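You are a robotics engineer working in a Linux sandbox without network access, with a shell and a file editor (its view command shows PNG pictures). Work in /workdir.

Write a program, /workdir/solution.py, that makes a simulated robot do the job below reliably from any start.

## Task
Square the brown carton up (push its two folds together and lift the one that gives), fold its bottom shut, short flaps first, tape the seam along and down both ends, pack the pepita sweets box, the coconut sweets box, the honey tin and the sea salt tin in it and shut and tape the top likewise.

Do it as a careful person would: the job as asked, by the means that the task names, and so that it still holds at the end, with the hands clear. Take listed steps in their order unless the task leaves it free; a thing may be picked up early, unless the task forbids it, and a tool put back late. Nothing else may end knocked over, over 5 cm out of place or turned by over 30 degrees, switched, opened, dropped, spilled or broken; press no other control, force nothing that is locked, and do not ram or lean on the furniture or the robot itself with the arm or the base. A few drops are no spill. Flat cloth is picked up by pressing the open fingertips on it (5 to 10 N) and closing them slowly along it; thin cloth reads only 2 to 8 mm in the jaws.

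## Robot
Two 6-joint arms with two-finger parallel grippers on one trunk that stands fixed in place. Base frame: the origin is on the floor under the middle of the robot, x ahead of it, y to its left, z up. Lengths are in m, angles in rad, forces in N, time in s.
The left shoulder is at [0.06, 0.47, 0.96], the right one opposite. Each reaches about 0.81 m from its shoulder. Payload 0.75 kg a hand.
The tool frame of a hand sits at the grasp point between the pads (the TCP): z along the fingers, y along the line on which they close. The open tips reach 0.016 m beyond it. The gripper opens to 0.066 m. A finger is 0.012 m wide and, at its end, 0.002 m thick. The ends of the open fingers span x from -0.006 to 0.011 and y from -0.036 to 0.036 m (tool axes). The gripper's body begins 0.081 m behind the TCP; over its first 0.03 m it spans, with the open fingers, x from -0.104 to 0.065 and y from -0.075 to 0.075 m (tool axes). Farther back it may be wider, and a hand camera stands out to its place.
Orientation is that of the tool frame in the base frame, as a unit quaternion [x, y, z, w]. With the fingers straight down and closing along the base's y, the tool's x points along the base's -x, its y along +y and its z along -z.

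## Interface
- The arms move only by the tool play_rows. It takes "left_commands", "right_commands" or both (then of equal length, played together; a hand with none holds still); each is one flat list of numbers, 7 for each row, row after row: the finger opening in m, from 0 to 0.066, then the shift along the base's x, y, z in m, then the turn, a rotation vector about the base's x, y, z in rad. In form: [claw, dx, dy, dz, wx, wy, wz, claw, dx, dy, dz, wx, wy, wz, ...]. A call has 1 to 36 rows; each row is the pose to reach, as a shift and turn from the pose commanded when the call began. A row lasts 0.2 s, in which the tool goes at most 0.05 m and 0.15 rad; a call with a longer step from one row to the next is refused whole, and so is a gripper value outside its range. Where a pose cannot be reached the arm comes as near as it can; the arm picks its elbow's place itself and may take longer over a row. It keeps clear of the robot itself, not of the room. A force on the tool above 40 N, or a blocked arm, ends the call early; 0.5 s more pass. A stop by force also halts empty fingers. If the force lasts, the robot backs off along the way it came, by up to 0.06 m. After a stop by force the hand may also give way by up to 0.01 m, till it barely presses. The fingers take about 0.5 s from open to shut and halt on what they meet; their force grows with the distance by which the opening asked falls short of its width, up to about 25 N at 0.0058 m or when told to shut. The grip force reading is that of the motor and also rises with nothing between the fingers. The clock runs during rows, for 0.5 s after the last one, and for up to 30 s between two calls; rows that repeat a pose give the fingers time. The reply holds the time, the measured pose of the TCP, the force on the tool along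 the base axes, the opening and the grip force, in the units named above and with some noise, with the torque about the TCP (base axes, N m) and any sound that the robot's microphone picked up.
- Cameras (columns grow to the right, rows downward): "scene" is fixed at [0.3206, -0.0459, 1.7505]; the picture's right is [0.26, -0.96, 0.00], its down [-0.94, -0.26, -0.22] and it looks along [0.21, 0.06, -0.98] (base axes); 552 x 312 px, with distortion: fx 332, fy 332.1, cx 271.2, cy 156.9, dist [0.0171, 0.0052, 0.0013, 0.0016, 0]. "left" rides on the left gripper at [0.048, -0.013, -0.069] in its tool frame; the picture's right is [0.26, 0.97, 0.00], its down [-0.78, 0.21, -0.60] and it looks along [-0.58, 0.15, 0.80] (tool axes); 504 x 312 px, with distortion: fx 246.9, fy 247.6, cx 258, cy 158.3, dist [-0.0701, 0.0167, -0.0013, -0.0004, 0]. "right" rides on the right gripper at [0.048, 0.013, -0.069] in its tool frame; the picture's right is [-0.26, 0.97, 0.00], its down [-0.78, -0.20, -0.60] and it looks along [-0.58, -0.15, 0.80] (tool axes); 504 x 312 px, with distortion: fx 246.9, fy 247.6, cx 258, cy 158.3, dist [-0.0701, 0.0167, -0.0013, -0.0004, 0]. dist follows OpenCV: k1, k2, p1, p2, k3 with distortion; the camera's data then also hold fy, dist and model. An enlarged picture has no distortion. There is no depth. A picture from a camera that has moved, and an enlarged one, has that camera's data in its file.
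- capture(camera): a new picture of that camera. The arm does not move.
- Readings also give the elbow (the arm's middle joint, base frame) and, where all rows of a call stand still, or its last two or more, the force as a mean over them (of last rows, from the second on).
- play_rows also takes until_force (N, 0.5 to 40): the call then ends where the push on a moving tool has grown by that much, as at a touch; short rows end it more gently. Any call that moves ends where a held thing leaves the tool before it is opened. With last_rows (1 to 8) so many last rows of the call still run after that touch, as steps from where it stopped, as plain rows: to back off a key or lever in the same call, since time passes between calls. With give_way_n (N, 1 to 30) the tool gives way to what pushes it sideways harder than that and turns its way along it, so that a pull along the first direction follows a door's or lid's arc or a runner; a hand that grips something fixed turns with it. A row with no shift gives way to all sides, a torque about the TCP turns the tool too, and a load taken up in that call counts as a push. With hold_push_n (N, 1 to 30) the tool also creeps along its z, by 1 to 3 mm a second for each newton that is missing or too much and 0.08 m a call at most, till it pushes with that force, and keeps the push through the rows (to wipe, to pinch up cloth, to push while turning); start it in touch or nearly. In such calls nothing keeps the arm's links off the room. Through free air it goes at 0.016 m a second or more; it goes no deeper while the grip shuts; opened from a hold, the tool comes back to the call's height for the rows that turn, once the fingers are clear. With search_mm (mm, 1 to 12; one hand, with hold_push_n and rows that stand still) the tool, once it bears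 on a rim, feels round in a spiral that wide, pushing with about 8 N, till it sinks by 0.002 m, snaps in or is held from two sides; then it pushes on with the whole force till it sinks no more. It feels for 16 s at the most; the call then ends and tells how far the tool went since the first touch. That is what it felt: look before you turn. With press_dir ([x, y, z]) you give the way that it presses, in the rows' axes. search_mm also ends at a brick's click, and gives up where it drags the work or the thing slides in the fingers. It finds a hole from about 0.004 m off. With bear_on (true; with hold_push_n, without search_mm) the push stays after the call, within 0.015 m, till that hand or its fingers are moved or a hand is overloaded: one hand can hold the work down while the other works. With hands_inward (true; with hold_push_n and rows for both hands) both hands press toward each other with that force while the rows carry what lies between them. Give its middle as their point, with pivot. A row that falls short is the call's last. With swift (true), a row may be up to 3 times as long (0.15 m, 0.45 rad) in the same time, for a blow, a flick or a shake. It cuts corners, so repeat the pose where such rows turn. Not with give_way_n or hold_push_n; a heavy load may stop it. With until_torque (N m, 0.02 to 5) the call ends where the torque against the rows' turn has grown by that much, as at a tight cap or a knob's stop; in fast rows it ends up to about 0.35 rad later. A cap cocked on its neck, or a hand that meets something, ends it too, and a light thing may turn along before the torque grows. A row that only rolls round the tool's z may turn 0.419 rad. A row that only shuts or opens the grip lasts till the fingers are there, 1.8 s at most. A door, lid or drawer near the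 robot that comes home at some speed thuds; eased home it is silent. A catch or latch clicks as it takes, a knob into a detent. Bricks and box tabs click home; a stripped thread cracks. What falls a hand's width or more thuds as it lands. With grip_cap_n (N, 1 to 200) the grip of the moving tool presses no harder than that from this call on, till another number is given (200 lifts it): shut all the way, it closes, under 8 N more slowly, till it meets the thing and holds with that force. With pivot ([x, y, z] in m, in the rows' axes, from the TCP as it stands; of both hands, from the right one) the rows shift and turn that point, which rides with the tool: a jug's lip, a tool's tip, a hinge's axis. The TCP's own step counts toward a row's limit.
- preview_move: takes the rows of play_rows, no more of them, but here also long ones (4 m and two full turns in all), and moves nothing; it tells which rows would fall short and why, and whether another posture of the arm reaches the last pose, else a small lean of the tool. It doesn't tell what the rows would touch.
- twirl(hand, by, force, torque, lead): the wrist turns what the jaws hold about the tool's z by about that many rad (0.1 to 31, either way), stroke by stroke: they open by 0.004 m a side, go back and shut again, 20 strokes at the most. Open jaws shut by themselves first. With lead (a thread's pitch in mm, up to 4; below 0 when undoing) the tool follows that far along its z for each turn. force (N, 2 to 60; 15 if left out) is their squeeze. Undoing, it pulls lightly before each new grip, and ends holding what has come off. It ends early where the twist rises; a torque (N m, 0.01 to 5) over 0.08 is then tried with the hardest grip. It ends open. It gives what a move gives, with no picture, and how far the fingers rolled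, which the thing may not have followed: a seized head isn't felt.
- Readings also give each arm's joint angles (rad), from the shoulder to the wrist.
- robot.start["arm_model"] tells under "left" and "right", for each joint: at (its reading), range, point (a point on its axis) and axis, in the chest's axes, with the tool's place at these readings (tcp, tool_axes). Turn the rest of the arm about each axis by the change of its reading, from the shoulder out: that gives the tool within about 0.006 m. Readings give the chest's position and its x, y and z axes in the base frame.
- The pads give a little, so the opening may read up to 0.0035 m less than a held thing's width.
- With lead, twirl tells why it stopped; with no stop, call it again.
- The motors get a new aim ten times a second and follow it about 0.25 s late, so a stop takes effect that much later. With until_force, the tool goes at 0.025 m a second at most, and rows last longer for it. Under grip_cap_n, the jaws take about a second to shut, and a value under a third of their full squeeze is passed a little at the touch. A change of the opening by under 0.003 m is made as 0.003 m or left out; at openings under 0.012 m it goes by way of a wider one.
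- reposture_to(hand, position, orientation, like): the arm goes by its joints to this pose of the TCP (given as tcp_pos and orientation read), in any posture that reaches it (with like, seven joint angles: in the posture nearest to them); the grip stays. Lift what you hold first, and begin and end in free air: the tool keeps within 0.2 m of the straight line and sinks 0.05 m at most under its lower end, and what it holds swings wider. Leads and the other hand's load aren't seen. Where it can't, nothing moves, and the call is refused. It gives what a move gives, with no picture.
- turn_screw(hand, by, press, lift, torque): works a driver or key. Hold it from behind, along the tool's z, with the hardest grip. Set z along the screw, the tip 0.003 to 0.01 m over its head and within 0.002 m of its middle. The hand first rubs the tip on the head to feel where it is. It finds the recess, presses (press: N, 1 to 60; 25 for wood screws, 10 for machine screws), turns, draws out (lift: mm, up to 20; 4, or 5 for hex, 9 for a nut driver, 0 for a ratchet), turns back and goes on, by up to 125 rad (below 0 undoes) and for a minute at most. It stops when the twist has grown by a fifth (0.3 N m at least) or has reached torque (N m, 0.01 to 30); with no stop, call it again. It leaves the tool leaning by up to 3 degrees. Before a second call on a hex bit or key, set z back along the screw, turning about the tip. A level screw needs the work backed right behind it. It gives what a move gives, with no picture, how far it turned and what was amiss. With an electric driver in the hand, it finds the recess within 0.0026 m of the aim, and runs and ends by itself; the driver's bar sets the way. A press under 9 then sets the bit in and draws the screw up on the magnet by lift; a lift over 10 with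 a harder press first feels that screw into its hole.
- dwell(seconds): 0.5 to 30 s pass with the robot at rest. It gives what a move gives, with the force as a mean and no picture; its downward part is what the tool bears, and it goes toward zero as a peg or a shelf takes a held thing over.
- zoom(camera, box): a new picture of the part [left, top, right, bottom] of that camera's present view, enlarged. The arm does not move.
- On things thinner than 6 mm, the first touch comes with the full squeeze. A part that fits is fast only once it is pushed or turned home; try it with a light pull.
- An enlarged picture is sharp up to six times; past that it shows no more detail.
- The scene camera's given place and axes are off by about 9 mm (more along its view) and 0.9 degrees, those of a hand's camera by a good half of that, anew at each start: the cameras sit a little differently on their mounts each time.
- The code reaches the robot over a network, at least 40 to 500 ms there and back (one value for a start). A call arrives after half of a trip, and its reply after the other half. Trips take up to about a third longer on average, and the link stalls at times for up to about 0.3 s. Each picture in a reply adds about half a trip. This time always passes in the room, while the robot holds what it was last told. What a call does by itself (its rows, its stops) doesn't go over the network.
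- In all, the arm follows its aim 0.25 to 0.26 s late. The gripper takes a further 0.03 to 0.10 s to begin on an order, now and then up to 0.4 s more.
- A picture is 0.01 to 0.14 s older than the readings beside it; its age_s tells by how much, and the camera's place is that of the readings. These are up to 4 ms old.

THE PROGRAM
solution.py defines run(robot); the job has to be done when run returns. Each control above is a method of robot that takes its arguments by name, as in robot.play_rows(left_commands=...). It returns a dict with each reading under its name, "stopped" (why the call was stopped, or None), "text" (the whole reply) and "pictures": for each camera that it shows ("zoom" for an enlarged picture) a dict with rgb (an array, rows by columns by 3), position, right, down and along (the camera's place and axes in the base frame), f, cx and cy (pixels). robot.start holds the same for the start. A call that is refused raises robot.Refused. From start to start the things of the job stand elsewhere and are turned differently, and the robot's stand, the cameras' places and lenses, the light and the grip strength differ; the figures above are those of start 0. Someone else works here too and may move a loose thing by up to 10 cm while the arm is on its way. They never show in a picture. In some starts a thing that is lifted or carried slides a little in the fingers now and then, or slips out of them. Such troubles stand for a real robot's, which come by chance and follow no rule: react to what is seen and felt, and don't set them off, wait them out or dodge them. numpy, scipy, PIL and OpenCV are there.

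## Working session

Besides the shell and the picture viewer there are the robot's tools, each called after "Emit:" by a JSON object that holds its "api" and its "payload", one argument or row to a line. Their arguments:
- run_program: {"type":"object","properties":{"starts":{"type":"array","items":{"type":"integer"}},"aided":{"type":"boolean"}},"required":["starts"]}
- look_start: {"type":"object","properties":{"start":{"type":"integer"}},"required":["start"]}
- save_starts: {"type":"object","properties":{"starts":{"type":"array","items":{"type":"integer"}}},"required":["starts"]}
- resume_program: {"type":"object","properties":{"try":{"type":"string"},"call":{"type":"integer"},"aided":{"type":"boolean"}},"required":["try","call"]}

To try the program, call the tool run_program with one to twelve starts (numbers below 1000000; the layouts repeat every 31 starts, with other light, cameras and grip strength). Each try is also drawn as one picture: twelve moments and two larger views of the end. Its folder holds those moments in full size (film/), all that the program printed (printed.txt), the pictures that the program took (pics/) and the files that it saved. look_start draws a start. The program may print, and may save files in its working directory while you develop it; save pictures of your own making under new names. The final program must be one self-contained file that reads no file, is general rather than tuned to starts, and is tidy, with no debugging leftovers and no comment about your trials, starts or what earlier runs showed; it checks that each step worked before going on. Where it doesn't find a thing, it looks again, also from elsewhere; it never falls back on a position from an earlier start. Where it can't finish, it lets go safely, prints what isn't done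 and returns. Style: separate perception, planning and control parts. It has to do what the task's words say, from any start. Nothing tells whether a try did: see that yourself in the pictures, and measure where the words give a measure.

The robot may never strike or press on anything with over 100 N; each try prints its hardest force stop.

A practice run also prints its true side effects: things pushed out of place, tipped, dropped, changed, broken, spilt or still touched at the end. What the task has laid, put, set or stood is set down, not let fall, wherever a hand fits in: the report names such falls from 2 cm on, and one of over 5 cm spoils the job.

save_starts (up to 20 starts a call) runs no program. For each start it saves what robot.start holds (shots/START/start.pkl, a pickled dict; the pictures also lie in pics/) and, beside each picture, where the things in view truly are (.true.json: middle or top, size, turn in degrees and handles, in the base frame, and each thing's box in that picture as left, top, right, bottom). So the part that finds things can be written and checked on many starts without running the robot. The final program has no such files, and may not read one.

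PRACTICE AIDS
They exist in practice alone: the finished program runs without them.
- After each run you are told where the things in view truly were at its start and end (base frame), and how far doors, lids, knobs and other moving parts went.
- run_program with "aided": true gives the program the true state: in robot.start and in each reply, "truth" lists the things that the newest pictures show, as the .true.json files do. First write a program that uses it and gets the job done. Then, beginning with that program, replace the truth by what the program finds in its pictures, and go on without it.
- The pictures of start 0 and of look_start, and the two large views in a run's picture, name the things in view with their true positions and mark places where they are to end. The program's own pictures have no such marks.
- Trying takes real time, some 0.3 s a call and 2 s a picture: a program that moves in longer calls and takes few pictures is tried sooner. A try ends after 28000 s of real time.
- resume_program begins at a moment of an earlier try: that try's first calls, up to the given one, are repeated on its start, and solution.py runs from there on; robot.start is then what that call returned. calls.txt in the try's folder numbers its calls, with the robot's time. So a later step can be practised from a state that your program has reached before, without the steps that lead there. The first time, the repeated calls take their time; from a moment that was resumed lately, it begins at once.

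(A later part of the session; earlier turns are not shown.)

```bash
cd /workdir; cat part/4_strokes.py part/4z_plans.py
```

```text
# ======================================================================================================
# Planning: the hands' paths for each piece of work
# ======================================================================================================

def raised(pose, height):
    return shift(z=height) @ pose


def backed(pose, distance):
    return pose @ shift(z=-distance)


def joined(*paths):
    return np.concatenate([np.reshape(path, (-1, 4, 4)) for path in paths])


def hovering(path, height=0.05):
    return joined(raised(path[0], height), path)


def slid(start, end, count=13):
    """Poses from one to another that is shifted and turned about the upright."""
    part = np.linspace(0, 1, count)
    return at(part[:, None] * place_of(end - start)) @ spun(start, 0, 0, part * yaw_of(end @ inverse(start)))


def in_fold(side, hold, wall=0.0, tilt=0.0, gap=0.0):
    """A hand's closed tips in its fold, with the right wall lifted by `wall` and the lowest one by `tilt`."""
    (pitch, lean, along), (wall, tilt, gap) = hold, np.broadcast_arrays(np.radians(wall), np.radians(tilt), gap)
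    if side == 'left':
        return shift(along, gap, CARD + 0.205 * np.sin(tilt)) @ aimed(-90, pitch, -90) @ about_y(-lean)
    tips = shift(along, -0.2 * np.cos(tilt) - 0.14 * np.cos(wall) - gap, CARD + 0.005 * np.sin(tilt) + 0.14 * np.sin(wall))
    return tips @ aimed(90, pitch, 90) @ about_y(-lean)


# Steeper or more leaning hands would meet the fold's upper lip before their tips are in its groove.
FOLD_HOLDS = [(pitch, lean, along) for pitch, lean in ((50, 0), (48, 12), (48, -12), (54, 0), (47, 24), (52, 12))
              for along in (-0.02, -0.038)]
LIFTED = 78                # so far the right wall is lifted, which leaves room for the left hand
OVERBENT = 137             # so far the creases are bent for them to spring back to square


def opening_up(side, hold, flat):
    return hovering(flat @ in_fold(side, hold, (2, 2, 45, LIFTED), gap=(0.014, 0, 0, 0)), 0.03)


def overbending(side, holds, flat, bed):
    """A hand's path as the opened carton is brought to the bed, bent past square there and let go."""
    return joined(flat @ in_fold(side, holds[0], LIFTED, 25),
                  bed @ in_fold(side, holds[1], (LIFTED, LIFTED, LIFTED, 82, 87, 87),
                                (35, OVERBENT - LIFTED, 35, 18, 6, 6), (0, 0, 0, 0, 0, 0.012)))


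def squaring(side, holds, flat, bed):
    return joined(opening_up(side, holds[0], flat), overbending(side, holds, flat, bed))


def pressing_flat(lean):
    return shift(-0.02, -0.15, 2.8 * CARD) @ aimed(0, 90 - lean)


# From the flat carton's frame to that of the squared one, which lies with its bottom toward the robot.
LYING = shift(0, -0.1, HALF_WIDE + CARD / 2) @ about_y(-90) @ about_z(90)
ON_FLAPS, ON_BOTTOM = HALF_HIGH + FLAP, HALF_HIGH + CARD


def pinch(carton, flap, along, depth, lean, roll):
    """A hand that has a flap between its fingers, in the carton's frame."""
    hinge = at(moved(carton.shear, [place_of(HINGES[flap])])[0]) @ about_z(90 * flap - carton.skew * (1 - flap % 2))
    return hinge @ about_y(-carton.upper[flap]) @ shift(0, along, FLAP - depth) @ aimed(90, 90 - lean, roll)


PINCH_LEANS = (-20, 0.005), (-30, 0), (-40, -0.005), (-48, -0.015)


def standing_up(lying, standing):
    """The carton's poses as it is tipped up over its far edge while it is brought round to where it is to stand."""
    part = np.linspace(0, 1, 19)
    tip = 90 * np.minimum(part * 1.3, 1)
    yaw = wrapped(yaw_of(standing) - yaw_of(lying))
    middle = place_of(lying) + part[:, None] * place_of(standing - lying)
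    middle[:, 2] = (standing[2, 3] + ON_FLAPS * (np.sin(np.radians(tip)) - 1)
                    + (HALF_WIDE + CARD / 2) * np.cos(np.radians(tip)))
    return at(middle) @ about_z(yaw * part ** 2) @ at(-place_of(lying)) @ lying @ about_x(tip)


def on_flap(flap, angle, radius, along=0.0):
    """The point on a flap's outer face, as a pose with the carton's axes."""
    return at(place_of(HINGES[flap] @ about_y(-np.asarray(angle)) @ shift(0.003, along, radius)))


def against_flap(pose, flap, angle):
    return -(pose @ HINGES[flap] @ about_y(-angle))[:3, 0]


FINGER_TAPER = 0.445       # how fast a finger thickens from its tip

# A push on an upright flap's face would shove the light carton away, so the closed fingers' sloping side bears down
# on its edge. Each row: the flap's angle, where on it they bear, how far their tips jut beyond that, and their pitch.
ONTO_EDGE = (0, 0.082, 0.02, 4), (0, FLAP, 0.02, 4)
NEAR_FOLD, LEFT_FOLD, RIGHT_FOLD = (
    ONTO_EDGE + tuple((angle, FLAP, beyond, pitch) for angle, pitch in ((28, 12), (42, 20), *last))
    for beyond, *last in ((0.016, (58, 23), (73, 26), (86, 31)), (0.019, (58, 26), (72, 33), (84, 40)),
                          (0.019, (58, 23), (75, 26), (89, 27))))
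FAR_FOLD = ((0, 0.082, 0.02, 40), (0, FLAP, 0.02, 40), (28, FLAP, 0.02, 33), (42, FLAP, 0.02, 35),
            (58, FLAP, 0.018, 44), (75, 0.054, 0, 54), (90, 0.052, 0, 64))
SHORT_PUSHES = np.outer((0, 4, 9, 7, 5, 5, 6), -Z)
LONG_PUSHES = np.outer((0, 5, 11, 9, 8, 7, 8), -Z) + np.outer((0, 0, 2, 2, 1.5, 1, 0), -X)      # in the hinge's axes


def folding(flap, rows, along, yaw, roll):
    angle, radius, beyond, pitch = np.transpose(rows)
    return hovering(on_flap(flap, angle, radius, along) @ aimed(yaw, pitch) @ shift(-FINGER_TAPER * beyond, 0, beyond)
                    @ about_z(roll), 0.03)


def easing_off(path):
    """The way back from a fold, on which the flap rises without the tips catching on its edge."""
    return raised(path[:-5:-1], vec(0.003, 0.01, 0.02, 0.035))


ASTRIDE = 0.055            # the opening of a hand that stands astride a wall or a flap


def nipping(lean, side):
    """The right hand comes down astride the near wall, where it can nip the near flap against that wall.

    It leans toward the robot, and a little to one side so that its camera clears the long flaps.
    """
    hand = about_y(-lean) @ aimed(90, 90 + 8 * side, 90 + 90 * side)
    inner_tips = shift(vec(0.022, 0.04, 0.047, 0.046, 0.039) - HALF_LONG, -0.022 * side,
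                       vec(0.06, 0.045, 0.028, 0.003, -0.022) + HALF_HIGH - CARD)
    return hovering(inner_tips @ hand @ shift(y=-side * ASTRIDE / 2), 0.03)


PRESSING = vec(24, 42, 58, 75, 90)       # the angles through which a flap that has sprung back is pressed down again


def backing(yaw):
    """The left hand's closed tips stand at the near wall, so that the carton cannot slide toward the robot."""
    return shift(-HALF_LONG - vec(0.025, 0.003), -0.022, 0.03) @ aimed(yaw, 28, -90)


def holding_far_short(pitch):
    """The right hand stands astride the right flap, and its inner finger brings the far flap down."""
    tip = on_flap(FAR, PRESSING + 4, 0.052, -0.028)
    return hovering(tip @ aimed(0, pitch - (90 - PRESSING) / 5) @ shift(y=-ASTRIDE / 2), 0.035)


def folding_left_long(yaw):
    """The left hand creases the left flap, lets it rise and presses it down again with its tips short of the seam."""
    crease = folding(LEFT, LEFT_FOLD, 0.04, yaw, -90)
    return joined(crease, easing_off(crease), on_flap(LEFT, PRESSING, 0.053, 0.04) @ aimed(yaw, 35, -90))


def across_seam(yaw):
    """The left hand's closed fingers lie on both long flaps."""
    return hovering([shift(-0.058, -0.015, HALF_HIGH + 0.003) @ aimed(yaw, 28, -90)], 0.02)


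def beside_seam(yaw):
    return hovering([shift(-0.02, 0.046, HALF_HIGH + 0.003) @ aimed(yaw, 30, -90)], 0.02)


# The hand on the tape gun's handle, in the gun's frame. The deeper the grip, the more twist it bears.
IN_FINGERS = shift(-0.045, -0.018)
ON_HANDLE = IN_FINGERS @ shift(z=-0.027) @ aimed(0, 90)
GUN_MASS, GUN_BALANCE = 0.5, moved(inverse(ON_HANDLE), [(0.02, -0.005, 0)])[0]
CARRIED_GUN = tuple((*moved(inverse(ON_HANDLE), [(x, y, 0)])[0], radius) for x, y, radius in (
    (0.038, 0.0095, 0.054), (0.135, -0.04, 0.024), (0.1, -0.03, 0.03), (-0.1, -0.018, 0.017), (-0.14, -0.018, 0.017)))


def swivelled(swivel, tilt=0.0):
    """How the tape gun's pose changes as it gives in the fingers."""
    return IN_FINGERS @ about_y(swivel) @ about_z(tilt) @ inverse(IN_FINGERS)


def hoisting(gun):
    """The lying tape gun's poses as it is rolled upright on its roller's end, so that it cannot droop."""
    roll = np.linspace(0, 90, 16)
    turns = about_x(roll) @ about_z(-np.interp(roll, (0, 40, 90), (0, 45, 70)))
    foot = ROLLER @ shift(z=-GUN_HALF_THICK)
    lift = ROLLER_RADIUS * length(turns[:, :2, 2]) + np.interp(roll, (60, 90), (0, 0.04))
    return gun @ foot @ shift(z=lift) @ turns @ inverse(foot)


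def roller_at(x, z, pitch, y=0.0):
    """The tape gun's pose in the carton's frame, its roller at x along the seam and z over the shut face."""
    return shift(x, y, z + HALF_HIGH + 0.003) @ about_y(pitch) @ about_x(90) @ inverse(ROLLER)


# The legs of the tape gun's stroke, with the roller's places as for roller_at.
TAPE_STROKE = {'to the far wall': [(0.13, 0.03, 56), (0.131, -0.02, 68), (0.126, -0.054, 80), (0.121, -0.054, 80)],
               'up': [(0.113, -0.054, 81), (0.113, -0.034, 76), (0.113, -0.014, 68)],
               'to the top': [(0.124, -0.012, 66), (0.122, 0.028, 50), (0.08, 0.028, 44), (0.08, 0.02, 44)],
               'over': [(x, 0.012, 44) for x in (0.08, 0.048, 0.015)],
               'along': [(x, 0.012, 42) for x in (0.015, -0.02, -0.055, -0.088)],
               'to the near wall': [(-0.094, 0.017, 42), (-0.128, 0.015, 36), (-0.128, -0.007, 34), (-0.121, -0.007, 34)],
               'down': [(-0.113, -0.007, 34), (-0.113, -0.03, 34)],
               'cut': [(-0.113, -0.044, 34), (-0.114, -0.046, 50), (-0.118, -0.046, 61)],
               'off': [(-0.142, -0.046, 58), (-0.142, 0.06, 55)]}


def taping():
    return roller_at(*np.transpose(sum(TAPE_STROKE.values(), []))) @ ON_HANDLE


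def carrying_gun(spot, carton_pose):
    """The hand's way from over the spot where the tape gun is hoisted to the stroke's start, and back from its end."""
    over = raised(hoisting(spot)[-1], 0.02)
    beside = carton_pose @ shift(y=-0.15)
    return (joined(over, beside @ roller_at(0.03, 0.035, 75)) @ ON_HANDLE,
            joined(beside @ roller_at(-0.04, 0.05, 62), over) @ ON_HANDLE)


BALANCE = -0.011           # the height of the half shut carton's centre of mass


def pivoting(yaw, pitch):
    """The left hand's closed tips, which come to the left wall for the carton to turn on."""
    return hovering(shift(0, HALF_WIDE + vec(0.025, 0.002), BALANCE) @ aimed(yaw, pitch))


def driving(pitch):
    """The right hand's open tips, which come to the right wall to turn the carton."""
    return hovering(shift(0, -HALF_WIDE - vec(0.025, 0.002), BALANCE) @ aimed(90, pitch, 180))


def turning_over(side, path, start, end, sense):
    """A hand's way on from the end of its path at the wall: up, half a turn, down and off again."""
    hand = shift(z=-BALANCE) @ path[-1]
    first, last = start @ shift(z=BALANCE), end @ shift(z=-BALANCE - 0.002)
    frames = joined([raised(first, 0.06)] * 7, raised(last, 0.035), last, last, raised(last, 0.05))
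    hands = np.array([hand] * len(frames))
    if side == 'right':
        hands[:7] = at(place_of(hand)) @ aimed(90, 0, 180 + sense * np.linspace(0, 180, 7))
        hands[7:] = hand @ about_z(180)
    hands[-2:, 1, 3] = path[0][1, 3]
    return frames @ hands


class Stroke(NamedTuple):
    """A piece of work for one hand, with the paths in the carton's frame that would do it, the best first."""

    side: str
    opening: float
    paths: list
    carried: tuple = ()


SEALING = {
    'tape the seam': Stroke('right', 0.023, [taping()], CARRIED_GUN),
    'fold the far flap': Stroke('right', 0, [folding(FAR, FAR_FOLD, (yaw - 5) / 700, yaw, 90) for yaw in (5, 15)]),
    'fold the near flap': Stroke('left', 0, [folding(NEAR, NEAR_FOLD, 0.008, yaw, -90) for yaw in (-10, -18, -26)]),
    'nip the near flap': Stroke('right', ASTRIDE, [nipping(lean, side) for lean in (4, 12) for side in (1, -1)]),
    'back the carton': Stroke('left', 0, [backing(yaw) for yaw in (-20, -35, -45)]),
    'hold the far flap': Stroke('right', ASTRIDE, [holding_far_short(pitch) for pitch in (78, 72)]),
    'fold the left flap': Stroke('left', 0, [folding_left_long(yaw) for yaw in (-90, -75, -62, -52)]),
    'fold the right flap': Stroke('right', 0, [folding(RIGHT, RIGHT_FOLD, 0.03, yaw, 90) for yaw in (90, 75)]),
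    'hold the flaps': Stroke('left', 0, [across_seam(yaw) for yaw in (-72, -62, -52)]),
    'hold the carton': Stroke('left', 0, [beside_seam(yaw) for yaw in (-85, -70, -55)]),
}
STROKES = {
    **SEALING,
    'bear the carton': Stroke('left', 0, [pivoting(yaw, pitch) for pitch in (14, 22, 30) for yaw in (-90, -75, -60)]),
    'turn the carton': Stroke('right', OPEN, [driving(pitch) for pitch in (12, 20, 28)]),
}


class Slot(NamedTuple):
    """How the right hand holds one of the goods, in that thing's frame, and where in the carton it lets go."""

    hold: np.ndarray
    end: np.ndarray
    shove: float = 0.0     # so far it comes along the floor at the last, which closes up what is there

    @property
    def path(self):
        lowest = shift(-self.shove, 0, -ON_BOTTOM) @ self.end
        inward = np.outer((-0.45, -0.4, -0.08, 0), place_of(lowest))
        return joined(shift(*inward.T[:2], (0.17, 0.13, 0.08, 0)) @ lowest, shift(self.shove) @ lowest)


# The hand is wider than the carton. So it holds the goods by their tops, and leans over the middle to clear the flaps.
# The low box goes to the near end, where the flap is bent far in.
SLOTS = {
    'honey tin': Slot(shift(z=0.031) @ aimed(0, 64), upright(0.053, -0.036, 0.053, 21) @ about_y(-15) @ aimed(-90, 58)),
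    'sea salt tin': Slot(shift(z=0.031) @ aimed(0, 67), upright(0.052, 0.031, 0.052, -26) @ about_y(-15) @ aimed(90, 57)),
    'coconut sweets box': Slot(shift(0.012, 0, 0.029) @ aimed(0, 67), shift(0.014, 0.034, 0.047) @ aimed(90, 67), 0.014),
    'pepita sweets box': Slot(shift(0.022, 0, 0.019) @ aimed(0, 74), upright(-0.043, 0.038, 0.048, 4) @ about_y(15) @ aimed(90, 59)),
}


def holds_on(name):
    """The ways for a hand to hold one of the goods firmly, in that thing's frame."""
    middle = raised(at(GOODS[name].corners.mean(0)), 0.002)
    return [middle @ aimed(0, pitch, roll) for roll in (0, 180) for pitch in (75, 60, 48)]


def alike(name, pose):
    """The poses in which one of the goods looks the same."""
    return pose @ about_z(np.arange(0, 360, 20 if name.endswith('tin') else 180))


def lifted_across(start, end, height=0.065):
    return joined(start, raised(slid(start, end, 7), height), end)


def packing(name, pose, carton_pose):
    """The right hand's path from one of the goods into the carton."""
    start, down = pose @ SLOTS[name].hold, carton_pose @ SLOTS[name].path
    return joined(start, raised(start, down[0, 2, 3] - start[2, 3]), down)


HULL = np.array(list(itertools.product(np.linspace(-0.105, 0.105, 7), np.linspace(-0.075, 0.075, 5),
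                                       (-ON_FLAPS, -ON_BOTTOM, 0.03, ON_FLAPS))))


def by_nearness(poses, start):
    """Upright poses, ordered by how little they are shifted and turned from the start."""
    return sorted(poses, key=lambda pose: length(place_of(pose - start)[:2])
                  + 0.002 * abs(wrapped(yaw_of(pose) - yaw_of(start))))


def grid(xs, ys, z, yaws):
    return [upright(x, y, z, yaw) for x, y, yaw in itertools.product(xs, ys, yaws)]


class Plans:
    """Chooses, among the ways to do a piece of work, one that suits this room."""

    def __init__(self, planner, table_z, table_front):
        self.planner, self.table_z, self.table_front = planner, table_z, table_front

    def ease(self, side, path, opening=0.0, touching=('carton',), carried=()):
        return self.planner.rated(side, path, opening, touching, carried)[0]

    def room(self, poses, overhang=0.0):
        """The ease with which the carton fits on the table in these poses."""
        points = moved(poses, HULL)
        low = points[..., 2] < self.table_z + 0.02
        return min(self.planner.distances(points, ('table', 'carton')).min() / 0.025,
                   (points[low][:, 0].min(initial=9) - self.table_front + overhang + 0.015) / 0.02)

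    def retreat(self, side, pose, opening):
        """The pose to which a hand best goes straight to get clear of whatever it is at."""
        def gain(end):
            path = np.linspace(pose, end, 8)
            q = self.planner.arms[side].kinematics.postures(path)[0]
            gaps = self.planner.clearance(side, q, opening, other_arm=True) if (q[1:, 2] > JOINT_LOW[2]).all() else -1
            return np.minimum(gaps, 0.03).mean() - 0.02 * length(place_of(end - pose))

        return max((raised(backed(pose, back), up) for back in (0, 0.03, 0.07) for up in (0, 0.03, 0.07, 0.15)), key=gain)

    def stroke_ease(self, stroke, path):
        return self.ease(stroke.side, path, stroke.opening, ('carton', 'tape gun')[:1 + bool(stroke.carried)],
                         stroke.carried)

    def stroke(self, name, pose):
        return easiest(STROKES[name].paths, lambda path: self.stroke_ease(STROKES[name], pose @ path), name)

    def work_ease(self, pose):
        """The ease of shutting and taping the carton in this pose, and of turning it over if it stands on its flaps."""
        on_flaps = pose[2, 3] - self.table_z > 0.1
        strokes = (STROKES if on_flaps else SEALING).values()
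        return least(itertools.chain([self.room(pose, 0 if on_flaps else 0.02)], (
            most(self.stroke_ease(stroke, pose @ path) for path in stroke.paths) for stroke in strokes)))

    def work_pose(self, height):
        poses = grid(np.arange(0.38, 0.58, 0.015), np.arange(-0.22, -0.03, 0.02), self.table_z + height,
                     range(-24, 13, 6))
        return easiest(by_nearness(poses, upright(0.44, -0.1, 0, -4)), self.work_ease, 'work on the carton')

    def stand_up_paths(self, lying, standing, twists=(0,)):
        """The right hand's paths to stand the carton up. A twisted pinch first turns the carton as it lies."""
        for twist in twists:
            edge = place_of(lying.pose @ pinch(lying, NEAR, 0, 0.012, 0, 0))
            poses = standing_up(at(edge) @ about_z(twist) @ at(-edge) @ lying.pose, standing)
            if self.room(poses[1:], 0.05) > 0.2:
                for roll, (lean, along) in itertools.product((0, 180), PINCH_LEANS):
                    yield poses @ pinch(lying, NEAR, along, 0.022, lean, roll)

    def stand_up(self, lying, standing):
        return easiest(self.stand_up_paths(lying, standing, (0, -8, -15, 8)), lambda path: 1.5 * self.pinch_ease(path),
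                       'stand the carton up')

    def pinch_ease(self, path):
        return self.ease('right', joined(backed(path[0], 0.045), path), 0.04)

    def fold_ease(self, side, path):
        return min(self.ease(side, path) / 0.45, 1)

    def dragging_flat(self, flat):
        """The right hand's path to bring the flat carton where both hands get at its folds, or None if they do."""
        def ease(pose):
            corners = moved(pose @ FLAT_CARTON[0][1], FLAT_CARTON[0][0].edges[:, 0])
            return least(itertools.chain(
                [(moved(pose, [(0, -0.17, 0)])[0, 0] - self.table_front - 0.07) / 0.01,
                 1 if pose is flat else self.planner.distances(corners, ('table', 'carton')).min() / 0.02],
                (most(self.fold_ease(side, opening_up(side, hold, pose)) for hold in FOLD_HOLDS) for side in SIDES)))

        steps = np.arange(-0.12, 0.121, 0.02)
        pose = easiest([flat] + by_nearness(np.array(grid(steps, steps, 0, [0])) @ flat, flat), ease, 'open the carton')
        if pose is not flat:
            return easiest([slid(flat, pose) @ pressing_flat(lean) for lean in (0, 10, 20)],
                           lambda path: self.ease('right', hovering(path), OPEN), 'move the flat carton')
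        return None

    def squaring(self, flat, standing):
        """Where to slide the opened carton so that it can be stood up, and each hand's hold in its fold."""
        holds = {side: [(hold, later) for hold in FOLD_HOLDS if self.fold_ease(side, opening_up(side, hold, flat)) > 0.2
                        for later in (hold, (52, 18, hold[2]), (54, 30, hold[2]))] for side in SIDES}

        def eases(bed):
            yield self.room(standing_up(bed @ LYING, standing), 0.04)
            yield 2 * most(map(self.pinch_ease, self.stand_up_paths(Carton(bed @ LYING), standing)))
            for side in SIDES:
                yield most(self.fold_ease(side, squaring(side, hold, flat, bed)) for hold in holds[side])

        beds = grid(np.arange(0.4, 0.57, 0.02), np.arange(-0.24, -0.05, 0.03), self.table_z, (-24, -12, 0, 12))
        bed = easiest([flat] + by_nearness(np.array(beds) @ shift(y=0.1), flat), lambda bed: least(eases(bed)),
                      'square the carton up')
        return bed, {side: easiest(holds[side], lambda hold: self.fold_ease(side, squaring(side, hold, flat, bed)),
                                   'hold the folds') for side in SIDES}

    def shifting(self, carton, end):
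        """The right hand's path as it slides the standing carton by one of its flaps."""
        return easiest([slid(carton.pose, end) @ pinch(carton, flap, 0, 0.04 - 0.0006 * abs(lean), lean, roll)
                        for lean in (0, 18, -18, 30, -30) for flap in (RIGHT, NEAR) for roll in (0, 180)],
                       self.pinch_ease, 'shift the carton')

    def gun_room(self, poses):
        points = moved(poses, np.vstack([moved(pose, solid.corners) for solid, pose in TAPE_GUN]))
        return min(self.planner.distances(points, ('table', 'tape gun')).min() / 0.03,
                   (poses[..., 0, 3].min() - self.table_front - 0.03) / 0.02)

    def gun_aside(self, gun):
        """A place for the tape gun that leaves more room for the work."""
        return easiest([spun(gun, dx, dy, 0) for dy in (-0.11, -0.08, -0.05) for dx in (0, -0.04, 0.04)], lambda spot: min(
            self.gun_room(spot), self.ease('right', slid(gun, spot) @ ON_HANDLE, 0.05, ['tape gun'])), 'move the tape gun')

    def hoisting_spot(self, gun, carton_pose):
        """Where to slide the tape gun so that it can be hoisted and carried through the whole stroke."""
        def eases(spot):
            there, back = carrying_gun(spot, carton_pose)
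            yield self.gun_room(slid(gun, spot, 4)[1:])
            yield self.ease('right', joined(slid(gun, spot), hoisting(spot)) @ ON_HANDLE, 0.03, ['tape gun'])
            yield 2 * self.ease('right', there, 0.03, ['tape gun'], CARRIED_GUN)
            yield 2 * self.ease('right', back, 0.03, ['tape gun'], CARRIED_GUN)
            yield 4 * self.ease('right', joined(hoisting(spot) @ ON_HANDLE, there, carton_pose @ taping(), back),
                                0.03, ['tape gun', 'carton'])

        spots = grid(np.arange(0.34, 0.59, 0.04), np.arange(-0.68, -0.35, 0.04), gun[2, 3], (-30, -15, 0, 15))
        return easiest([gun] + by_nearness(spots, gun), lambda spot: least(eases(spot)), 'take up the tape gun')

    def turning(self, start):
        """Where the carton is set down once it is turned over, and each hand's path in two parts."""
        def paths(name, end):
            side = STROKES[name].side
            return [(start @ path, turning_over(side, path, start, end, sense))
                    for path in STROKES[name].paths for sense in (1, -1)[:1 + (side == 'right')]]

        def ease(name, parts):
            return self.stroke_ease(STROKES[name], joined(*parts))

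        names, steps = ('bear the carton', 'turn the carton'), np.arange(-0.06, 0.061, 0.02)
        below = raised(start, ON_BOTTOM - ON_FLAPS)
        end = easiest(by_nearness(np.array(grid(steps, steps, 0, [0])) @ below, below), lambda end: least(itertools.chain(
            [self.room(end, 0.01)], (1.5 * most(ease(name, parts) for parts in paths(name, end)) for name in names))),
            'turn the carton over')
        return end, {STROKES[name].side: easiest(paths(name, end), lambda parts: ease(name, parts), name) for name in names}

    def packing_pose(self):
        """A place for the open carton, so far to the right that the goods can be handed over beside it."""
        poses = grid(np.arange(0.42, 0.57, 0.02), np.arange(-0.34, -0.21, 0.02), self.table_z + ON_BOTTOM, (6, 15))
        return easiest(by_nearness(poses, upright(0.47, -0.3, 0, 12)), lambda pose: least(itertools.chain(
            [self.room(pose)], (self.ease('right', pose @ slot.path, OPEN) for slot in SLOTS.values()))), 'pack the carton')

    def packing_ease(self, name, path):
        return min(self.ease('right', joined(backed(path[0], 0.06), path), OPEN, [*GOODS, 'carton']),
                   self.ease('right', joined(backed(path[0], 0.06), path[:2]), OPEN, [name]))

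    def packings(self, name, pose, carton_pose):
        return [packing(name, same, carton_pose) for same in alike(name, pose)]

    def within_reach(self, name, pose, carton_pose):
        """The ease with which the right hand packs one of the goods from this pose."""
        return most(self.packing_ease(name, path) for path in self.packings(name, pose, carton_pose))

    def pack(self, name, pose, carton_pose):
        return easiest(self.packings(name, pose, carton_pose), lambda path: self.packing_ease(name, path), f'pack the {name}')

    def handing_over(self, name, pose, carton_pose):
        """The left hand's path as it sets one of the goods down where the right hand gets at it."""
        def ease(path):
            return self.ease('left', joined(backed(path[0], 0.06), path, backed(path[-1], 0.06)), OPEN, [name])

        def paths(spot):
            outline = moved(spot, GOODS[name].edges[:, 0])
            if (self.planner.distances(outline, ('table', name)).min() > 0.012
                    and self.within_reach(name, spot, carton_pose) > 0.5):
                ends = [spot] if name.endswith('box') else []
                for (same, hold), turn in itertools.product(grips, (0, 180) if ends else (0, 20, -20)):
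                    end = (spot if ends else at(place_of(spot - same)) @ same) @ about_z(turn)
                    yield lifted_across(same, end) @ hold

        grips = [(same, hold) for hold in holds_on(name) for same in alike(name, pose) if ease([same @ hold]) > 0.3]
        spots = grid(np.arange(max(0.33, self.table_front + 0.05), 0.56, 0.03), np.arange(-0.12, 0.08, 0.02), self.table_z,
                     (-20, 0, 20, 40) if name.endswith('box') else [0])
        return easiest((path for spot in by_nearness(spots, upright(0.38, -0.02, 0, 5)) for path in paths(spot)),
                       lambda path: 1.5 * ease(path), f'hand the {name} over')
```

```bash
cd /workdir; cat part/6_lookout.py; cat tools/dev.py tools/trace.py tools/lib.py
```

```text
class Lookout:
    """Takes pictures with the fixed camera and with the free hands, and keeps track of where things are."""

    def __init__(self, rig, planner):
        self.rig, self.planner = rig, planner
        self.overview = View(rig.robot.start['pictures']['scene'], 'scene')
        self.table_z = self.table_front = None
        self.poses, self.shapes = {}, {}

    def go(self, side, q):
        self.rig.travel(side, self.planner.route(side, q))

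    def note(self, name, shape, pose):
        self.poses[name], self.shapes[name] = pose, placed(shape, pose)
        self.planner.put_shape(name, self.shapes[name])

    def forget(self, name):
        self.shapes.pop(name, None)
        self.planner.forget(name)

    def hand_view(self, side, q):
        self.go(side, q)
        self.rig.follow({side: self.rig.arms[side].goal}, openings={side: OPEN})
        return self.rig.view(side)

    def scene_view(self, target, radius):
        pixels = self.overview.pixels(target + radius * np.vstack([np.eye(3), -np.eye(3)]) @ self.overview.pose[:3, :3].T)
        half = self.overview.size / 2 * np.clip((np.ptp(pixels, axis=0) / self.overview.size).max(), 1 / 6, 1)
        middle = np.clip(pixels.mean(0), half, self.overview.size - half)
        return self.rig.view('scene', np.r_[middle - half, middle + half])

    def views_of(self, target, radius, hands, elsewhere=False, steepness=0.5):
        """Pictures of a place from these hands, which keep out of the fixed camera's way, and from that."""
        views = []
        for side in hands:
            arm = self.rig.arms[side]
            q, eyes = self.planner.viewpoints(side, target, 0.16 + radius, 0.34 + radius)
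            if len(q):
                centres, radii = arm.kinematics.balls(q, OPEN)
                aside = (length(np.cross(centres - target, unit(self.overview.eye - target))) - radii).min(1)
                way = np.abs(q - arm.q).max(1)
                cost = (np.abs(way - 1.2 * elsewhere) + 30 * np.maximum(radius - aside, 0)
                        + 20 * np.maximum(steepness - unit(eyes - target)[:, 2], 0))
                views.append(self.hand_view(side, q[cost.argmin()]))
        return views + [self.scene_view(target, radius)]

    def screened(self, views, *looked_for):
        for view in views:
            view.screens = [part for name, shape in self.shapes.items() if name not in looked_for for part in shape]
            view.screens.append(PLATFORM)
        return views

    def survey(self):
        """Calibrate the arms and cameras, then find the table and all that is on it."""
        self.planner.put('table', [(0.18, -1, 0), (1.4, 1, 0.85)])
        self.planner.put('leaflet', [(0.58, -1, 0), (1.4, 1, 1.04)])
        for side in SIDES:
            self.go(side, RESTING)
        size = self.overview.size
        views = [self.rig.view('scene', np.r_[size * corner, size * corner + size / 2])
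                 for corner in itertools.product((0, 0.5), repeat=2)]
        views.append(self.scene_view(vec(0.75, -0.2, 0.85), 0.2))
        for stops in (6, 4, 4):
            for side, target in zip(SIDES, (vec(0.55, 0.05, 0.75), vec(0.55, -0.35, 0.75))):
                tour = self.planner.tour(side, [target, vec(0.68, -0.2, 0.8)], stops)
                views += [self.hand_view(side, q) for q in tour]
                self.go(side, RESTING)
            calibration, marks, doubt = calibrated(views)
            if doubt < 0.002:
                break
        else:
            raise Setback('the pictures do not fit together')
        self.rig.adopt(calibration)
        for view, pose in zip(views, calibration.camera_poses(views)):
            view.balls = moved(pose @ inverse(view.pose), view.balls[0]), view.balls[1]
            view.pose = pose
        self.take_stock(self.screened(views), marks)

    def take_stock(self, views, marks):
        front, right, left = table_extent(views, NOMINAL_TABLE_Z)
        middle = vec(front + 0.2, (left + right) / 2, NOMINAL_TABLE_Z)
        pose, _ = located(FLAT_CARTON, views, middle + 0.17 * Y, 0.18, range(-45, 46, 6), 0.015, 0.01)
        self.note('carton', FLAT_CARTON, pose)
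        self.table_z = middle[2] = pose[2, 3]
        self.table_front, right, left = table_extent(views, self.table_z)
        self.planner.put('table', [(self.table_front, right, 0), (1.4, left, self.table_z)])
        self.planner.put('leaflet', *leaflet_extent(marks, middle))
        pose, _ = located(TAPE_GUN, views, middle + [0, -0.3, GUN_HALF_THICK], 0.25, range(-50, 51, 10), 0.012)
        self.note('tape gun', TAPE_GUN, pose)
        for name, solid in GOODS.items():
            pose, _ = located([(solid, np.eye(4))], views, middle + [0, 0.33, BOARD_HEIGHT], 0.27, yaws_of(name))
            self.note_good(name, pose)
        among = np.mean([place_of(self.poses[name]) for name in GOODS], 0) - BOARD_HEIGHT * Z
        self.note('board', BOARD, located(BOARD, self.screened(views), among, 0.05, range(0, 180, 6))[0])

    def find(self, name, shape, hands, yaws, radius, height_doubt=1e-4):
        """Look for an upright thing around its last known place, and again from elsewhere if need be."""
        last, views = self.poses[name], []
        middle = np.mean([moved(pose, solid.corners).mean(0) for solid, pose in placed(shape, last)], 0)
        for look in range(3):
            views = self.screened(views[:-1] + self.views_of(middle, radius + 0.04 * look, hands, look > 0), name)
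            pose, match = located(shape, views, place_of(last), 0.12 + 0.08 * look, yaws, height_doubt=height_doubt)
            if match > 0.45:
                self.note(name, shape, pose)
                return pose
        raise Setback(f'the {name} is not to be seen')

    def find_good(self, name, hands):
        """Look for one of the goods, which stands on the board or on the table."""
        for _ in range(2):
            pose = self.find(name, [(GOODS[name], np.eye(4))], hands, yaws_of(name), 0.06)
            on_board = np.abs(place_of(inverse(self.poses['board']) @ pose)).max() < 0.1
            rise = self.table_z + BOARD_HEIGHT * on_board - pose[2, 3]
            if abs(rise) < 0.002:
                return pose
            self.note_good(name, raised(pose, rise))
        return self.poses[name]

    def note_good(self, name, pose):
        self.note(name, [(GOODS[name], np.eye(4))], pose)

    def find_packed(self, name):
        """Look down into the carton for one of the goods. Gives its pose, or None if it is not there."""
        middle = place_of(self.poses['carton'])
        views = self.screened(self.views_of(middle, 0.13, ['right'], steepness=0.97), name)
        pose, match = located([(GOODS[name], np.eye(4))], views, middle + (0.01 - ON_BOTTOM) * Z, 0.08, yaws_of(name),
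                              height_doubt=0.004)
        print('packed %.2f' % match, end=' ')
        return pose if match > 0.3 else None

    def swivel(self, gun):
        """How far the tape gun has swivelled in the fingers from this pose."""
        values, _, support = fitted(lambda values: placed(TAPE_GUN, gun @ swivelled(*values[:2]) @ shift(*values[2:])),
                                    np.zeros(5), (6, 3, 0.004, 0.002, 0.003), [self.scene_view(place_of(gun), 0.12)],
                                    (0.035, 0.024, 0.012, 0.006))
        return values[0] if support[:, 0].sum() > 0.12 * support[:, 1].sum() + 3 else 0.0

    def sees_tape(self, carton):
        bare = bare_spots(carton, self.screened(self.views_of(place_of(carton.pose), 0.14, SIDES), 'carton'))
        print('bare', bare, end=' ')
        return not bare

    def confirm(self, name, hands):
        """Make sure, from where the hands are, that a thing has not been moved since it was found."""
        corners = np.vstack([moved(pose, solid.corners) for solid, pose in self.shapes[name]])
        views = [self.rig.view(side) for side in hands]
        views.append(self.scene_view(corners.mean(0), 0.03 + np.ptp(corners, axis=0).max() / 2))
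        offset, _, support = fitted(lambda values: placed(self.shapes[name], shift(*values)), (0, 0), (0.015, 0.015),
                                    self.screened(views, name))
        if length(offset) > 0.007 or support[:, 0].sum() < 0.25 * (support[:, 1].sum() - 10):
            print('confirm', name, offset * 1e3, support.sum(0))
            raise Setback(f'the {name} has been moved')

    def find_carton(self, expected, hands=SIDES, radius=0.12):
        """Look for the opened carton, which is expected to be as given but may stand elsewhere."""
        views = []
        for look in range(3):
            views = views[:-1] + self.views_of(place_of(expected.pose), 0.17 + 0.03 * look, hands, look > 0)
            carton, match = measured_carton(expected, self.screened(views, 'carton'), radius, self.table_front)
            if match > 0.3:
                self.note('carton', carton.shape, carton.pose)
                return carton
        raise Setback('the carton is not as it should be')




# ---------------------------------------------------------------- development only
import base64, io, pickle, sys, time, traceback, zlib
np.set_printoptions(precision=3, suppress=True, linewidth=200)
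DEV = dict(n=0, log=[], truth={}, marks={}, t=0)


class _P(pickle.Pickler):
    def persistent_id(self, o):
        if isinstance(o, Spy): return 'robot'
        if isinstance(o, type) and globals().get(o.__name__) is o and o.__module__ == Rig.__module__: return o.__name__
        if isinstance(o, np.ndarray) and o.size > 100000: return 'none'


class _U(pickle.Unpickler):
    def persistent_load(self, k): return DEV['robot'] if k == 'robot' else None if k == 'none' else globals()[k]


def freeze(o):
    b = io.BytesIO(); _P(b).dump(o); return zlib.compress(b.getvalue())


def thaw(b): return _U(io.BytesIO(zlib.decompress(b))).load()


def where():
    return '>'.join('%s:%d' % (f.name, f.lineno) if f.lineno > JOB_LINE else f.name for f in traceback.extract_stack() if f.filename == Rig.play.__code__.co_filename and f.lineno < DEV_LINE and f.name not in ('run', 'call', 'play', 'follow', '<listcomp>'))


class Spy:
    def __init__(s, robot):
        s.r, s.start, s.Refused = robot, robot.start, robot.Refused
        s.note('start', {}, robot.start)

    def note(s, name, kw, r):
        for t in r.get('truth', []): DEV['truth'][t['name'].replace('brown carton ', '')] = t
        e = {k: v for k, v in r.items() if k not in ('pictures', 'text', 'arm_model')}
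        DEV['t'] = r.get('t', DEV['t'])
        e.update(n=DEV['n'], name=name, where=where())
        if 'job' in DEV: e['arms'] = {k: (a.goal, a.pose, a.push, a.opening) for k, a in DEV['job'].rig.arms.items() if 'left_tcp_pos' not in r or a.read(r) is None}
        DEV['log'].append(e)

    def __getattr__(s, name):
        def f(**kw):
            DEV['n'] += 1
            try: r = getattr(s.r, name)(**kw)
            except s.Refused as e:
                print(DEV['n'], 'REFUSED', name, str(e)[:200], where()); raise
            s.note(name, kw, r)
            return r
        return f


def mark(tag):
    DEV['marks'][DEV['n']] = freeze((DEV['job'], DEV['truth'])); DEV['log'][-1].setdefault('tags', []).append(tag)


def angles(T):
    return ' '.join(''.join(w[0] for w in n.replace('brown carton ', '').replace('back', 'K').split()).upper() + '=%d' % round(t['now']) for n, t in sorted(T.items()) if 'now' in t and abs(t['now']) > 2.5 and abs(t['now'] - 90) > .9 and 'back wall' not in n and 'right wall' not in n)


def state(tag=''):
    T = {t['name']: t for t in DEV['log'][-1].get('truth', [])}; j = DEV['job']
    print(DEV['n'], tag, angles(T), *[(a.force.round(0).astype(int), (place_of(a.pose - a.goal) * 1e3).round().astype(int))[k] for a in (j.left, j.right) for k in (0, 1)])


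def compare(tag=''):
    j = DEV['job']; T = DEV['truth']; c = j.carton; t = T.get('brown carton')
    out = '%d t%d %s' % (DEV['n'], DEV['t'], tag)
    if c is not None and t: out += ' carton %s yaw %.1f sk %.0f fl %s | true %s %.1f %s' % (place_of(c.pose), yaw_of(c.pose), c.skew, np.round(c.upper).astype(int), vec(*t['centre']), t['yaw'], angles(T))
    else: out += ' ' + ' '.join('%s %s' % (n[:3], np.r_[1e3 * (place_of(p @ shift(y=-.1 * (n == 'carton'))) - T[m]['centre'])[:2], wrapped(yaw_of(p) - T[m]['yaw'], 90) * ('tin' not in n)].round().astype(int)) for n, p in j.lookout.poses.items() for m in [{'carton': 'brown carton', 'tape gun': 'red tape gun'}.get(n, n)] if m in T) + ' table %.3f %.3f' % (j.lookout.table_z, j.lookout.table_front)
    print(out)


def goods(*names):
    T = DEV['truth']; j = DEV['job']; t = T['brown carton']; C = upright(*t['centre'], t['yaw']) @ shift(y=-.072); C = upright(*place_of(C)[:2], .73, wrapped(t['yaw'], 180))
    for n in names or GOODS:
        print(DEV['n'], n[:4], (moved(inverse(C), [T[n]['centre']])[0] * 1e3).round().astype(int), round(wrapped(T[n]['yaw'] - t['yaw'], 180)), 'seen', (place_of(inverse(j.carton.pose) @ j.lookout.poses[n]) * 1e3 + [0, 0, 54]).round().astype(int))


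_view = Rig.view
def _logged_view(self, *a):
    v = _view(self, *a); DEV['log'][-1]['view'] = v; return v
Rig.view = _logged_view
_init = Setback.__init__
def _told(self, *a):
    _init(self, *a); print(DEV['n'], 'SETBACK', str(self)[:160], where())
Setback.__init__ = _told


def run(robot):
    RESUME = min(globals()['RESUME'], key=lambda r: abs(r[2] - robot.start['t']), default=None)
    DEV['n'] = RESUME[0] if RESUME else 0
    robot = DEV['robot'] = Spy(robot)
    if RESUME and RESUME[1]:
        job, DEV['truth'] = thaw(base64.b64decode(RESUME[1]))
    else:
        if 'scene' not in robot.start['pictures']:
            robot.start = {**robot.start, 'pictures': robot.capture(camera='scene')['pictures']}
        job = Job(robot)
    DEV['job'] = job
    try:
        main(job) if 'main' in globals() else job.run()
    except Exception:
        print(''.join(traceback.format_exc().splitlines(True)[-7:]) * (sys.exc_info()[0] is not Setback))
    finally:
        mark('end')
        for e in DEV['log']:
            if 'view' in e: e['view']._colours = {}
        open('log.bin', 'wb').write(freeze((DEV['log'], DEV['marks'])))
        print('calls', DEV['n'], 't', DEV['t'])
Arm.contact = (0, 0, 0); Job.setbacks = 0
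if __name__ != 'sol':
    def print(*a, **k):
        with open('out.txt', 'a') as f: __import__('builtins').print(*a, **k, file=f)
        if a and str(a[0]).startswith(('Not done', 'The carton')): __import__('builtins').print(str(a[0])[:50])
#!/usr/bin/env python3
"""trace RUN[/START] LO HI : per call: carton shift since LO (mm, deg), flap angles, force + position error of the hands that moved"""
exec(open('/workdir/tools/lib.py').read())
log = load(*map(int, sys.argv[1].split('/')))[0]; lo, hi = map(int, sys.argv[2:4]); first = None; last = {}
for e in log:
    if not lo <= e['n'] <= hi or 'view' in e: continue
    T = {t['name'].replace('brown carton ', ''): t for t in e.get('truth', [])}; c = T.get('brown carton'); out = '%d' % e['n']
    if c:
        p = vec(*c['centre']) + .072 * about_z(c['yaw'])[:3, 1]; now = np.r_[p * 1e3, c['yaw']]; first = now if first is None else first
        out += ' %s' % np.r_[(now - first)[:3], wrapped(now[3] - first[3])].round().astype(int)
    out += ' ' + ' '.join(''.join(w[0] for w in n.replace('back', 'K').split()).upper()[:2] + '%d' % round(t['now']) for n, t in sorted(T.items()) if 'now' in t and abs(t['now']) > 2.5 and ('flap' in n or n == 'left wall'))
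    for s, (g, p, push, o) in e.get('arms', {}).items():
        if s in last and np.allclose(last[s][0], g) and np.allclose(last[s][1], push) and length(place_of(p - last[s][2])) < .002: continue
        last[s] = g, push, p; out += ' %s f%s e%s' % (s[0].upper(), np.round(e[s + '_wrist_force']).astype(int), (place_of(p - g) * 1e3).round().astype(int))
    print(' '.join((out + ' ' + str(e.get('heard', ''))).replace('[ ', '[').split()))
import glob, json, pickle, os, sys, time
for _f in sorted(glob.glob('/workdir/part/*.py')):
    exec(compile(open(_f).read(), _f, 'exec'))
np.set_printoptions(precision=4, suppress=True, linewidth=200)
def rundir(n, st=None): return glob.glob('/workdir/runs/%03d_%s' % (n, '*' if st is None else 'start%d' % st))[0]
def save(path, ims, cols=3):
    h, w = max(i.shape[0] for i in ims), max(i.shape[1] for i in ims)
    ims = [np.pad(i, [(0, h - i.shape[0]), (0, w - i.shape[1]), (0, 0)]) for i in ims]
    ims += [ims[0] * 0] * (-len(ims) % cols)
    cv2.imwrite(path, np.vstack([np.hstack(ims[i:i + cols]) for i in range(0, len(ims), cols)])[:, :, ::-1])
def overlay(view, shape, im=None, k=1):
    im = cv2.resize(view.rgb, None, fx=k, fy=k, interpolation=cv2.INTER_CUBIC) if im is None else im
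    used, _, ev = edge_evidence(shape, view, 0.006)
    P = np.vstack([moved(p, s.edges[:, 0]) for s, p in shape])[used]
    for (u, v), e in zip((view.pixels(P) + 0.5) * k - 0.5, ev[:, 25:36].max(1, initial=0)):
        cv2.circle(im, (int(u * 16), int(v * 16)), 12, (0, 255, 255) if e > 0.25 else (255, 0, 255), -1, cv2.LINE_AA, 4)
    return im
import io, zlib
class _U(pickle.Unpickler):
    def persistent_load(self, k): return globals().get(k)
def thaw(b): return _U(io.BytesIO(zlib.decompress(b))).load()
def load(n, st=None): return thaw(open(rundir(n, st) + '/log.bin', 'rb').read())
def views(n, st=None, lo=0, hi=9999):
    """{call: View}"""
    out = {}; es = [e for e in load(n, st)[0] if 'view' in e]
    fs = sorted(glob.glob(rundir(n, st) + '/pics/*.png'), key=lambda f: int(os.path.basename(f).split('_')[0]))[-len(es):]
    for e, f in zip(es, fs):
        if lo <= e['n'] <= hi:
            v = out[e['n']] = e['view']; v.rgb = cv2.imread(f)[:, :, ::-1].copy(); v.smooth = cv2.GaussianBlur(v.rgb.astype(np.float32) / 255, (0, 0), 0.7); v.entry = e
    return out
def job_at(n, st, call=None):
    marks = load(n, st)[1]; return thaw(marks[call or max(marks)])[0]
```

```bash
cd /workdir; for s in 3 18 7 12; do echo == $s; cat runs/075_start$s/out.txt | grep -E "felt|sw|Setback" | cut -c1-900; done
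```

```text
== 3
sw1 felt 2.1 sw1 5.2/2 5.1/3r 5.3/4r | sw-2 8.9/1 9.2/2 sw-4 9.8/1 9.5/3 9.6/3 [13 -5  2] sw-2 9.8/2Sr 10.4/5rr | 8.6/7 8.6/7 sw-2 9.3/3 10.2/4 9.5/4S sw-2 9.7/2 9.8/3 0.3/16 [  0   0 -12] sw-3 10.2/3 0.1/16 [ -1   0 -13] | sw-3 0.2/-16 [14  0  1] -7.3/-16 [15  0  0] sw-2 0.1/-16 [15 -1  0] -6.9/-16 [16  0  0] | -17.1/-16 [12 -1  1] -10.7/-16 [12 -1 10] -8.6/-16 [13  0 15] off 
Setback: the carton is not as it should be
Setback: the carton is not as it should be
Setback: the carton is not as it should be
Setback: the carton is not as it should be
Setback: the carton is not as it should be
Not done: shut and tape its bottom; turn it over; move it to be packed; pack the honey tin; pack the sea salt tin; pack the coconut sweets box; pack the pepita sweets box; shut and tape its top; put the tape gun back
== 18
sw0 felt 5.0 sw0 4.9/3 5.1/7 sw7 5.6/11 5.5/13rr 5.9/14r | sw0 9.4/1 8.4/1 sw0 9.2/1 8.9/1 9.0/2 [ 7 -4  3] sw0 10.0/1 10.2/2 [ 8 -4  2] | 10.0/4 9.7/4S sw0 9.7/0 9.4/2 10.2/3 sw4 9.9/3r 9.8/4r 10.7/4r | sw2 5.4/-2r 5.4/-3r | 5.3/-3 5.0/-5 4.7/-6 off snap
Setback: the tape has gaps
Setback: the carton is not as it should be
sw-2 felt 1.4 sw-2 5.4/6r 5.3/7r 5.9/8r | sw-0 9.7/1r 8.5/3r 9.0/3r | 9.4/4 8.5/4r 9.0/4r 8.4/4r | sw-0 5.1/-5r 5.4/-6rr | 5.7/-7 4.7/-9S off 
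Setback: left hand out of reach, approached as far as the arm can
Setback: left hand out of reach, approached as far as the arm can
Setback: left hand out of reach, approached as far as the arm can
sw0 felt 2.3 sw0 5.1/7 5.2/9 sw10 5.5/11r 5.7/13Sr 6.0/15r | sw0 8.9/1 8.3/2 sw0 8.9/2 2.6/16 7.3/16 [25 -7 -6] sw0 5.1/16 6.1/16 [24 -6 -7] | 0.8/16 [23 -4 -9] 6.8/16 [43 -9 -2] sw0 6.7/16 [27 -4 -9] 4.9/16 [39 -9 -3] 11.8/16 [ 62 -15  -2] sw0 4.3/16 [ 37  -8 -11] 10.6/16 [ 60 -16  -5] 13.9/16 [ 79 -20  -4] sw0 10.1/5 [29 -5  1] 10.2/5 [ 48 -11  -1] | sw0 1.2/-16 [48 -2 -1] -10.7/-16 [49 -1  0] sw0 1.6/-16 [49 -3  0] -11.2/-16 [49 -2  1] | -14.9/-16 [47 -2  1] -8.5/-16 [45 -1  9] 0.5/-16 [50 -5  1] off 
Setback: the tape has gaps
Setback: no room or reach to take up the tape gun
== 7
Setback: a flap has jammed
sw-1 felt 1.3 sw-1 5.6/1 5.1/1r 5.6/1r | sw-1 9.6/2r 8.6/3r 9.3/4r | 9.3/4 8.3/4r 8.3/4r 8.2/4r | sw-2 7.4/-5r 5.9/-6r | 5.6/-6r 5.4/-7S off 
sw-0 felt -1.0 sw-2 5.7/2rSr 5.3/2r 5.7/2r | sw1 9.6/2r 8.5/5rr 8.4/5r | 10.6/6 9.5/6r 8.5/6r 8.8/6r | sw-1 5.5/-2r 5.6/-3 sw-8 5.8/-2 7.1/-4r | 5.4/-5r 5.8/-6S off 
== 12
sw-0 felt 1.1 sw1 6.1/0 6.1/1r 6.7/2r | sw1 11.5/1r 8.3/2r 8.5/3r | 8.3/4 8.8/4r 9.1/4r 8.4/4r | sw1 5.2/-2r 5.6/-3r | 5.0/-3r 5.1/-5S off 
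sw-2 felt 1.9 sw0 5.6/0r 6.0/1Sr 6.4/2r | sw0 9.4/1r 10.2/4rr 8.7/4r | 8.3/4 8.4/4r 8.2/4r 9.0/4r | sw-0 5.1/-1r 5.4/-1r | 5.0/-1r 4.9/-2SrS off 
```

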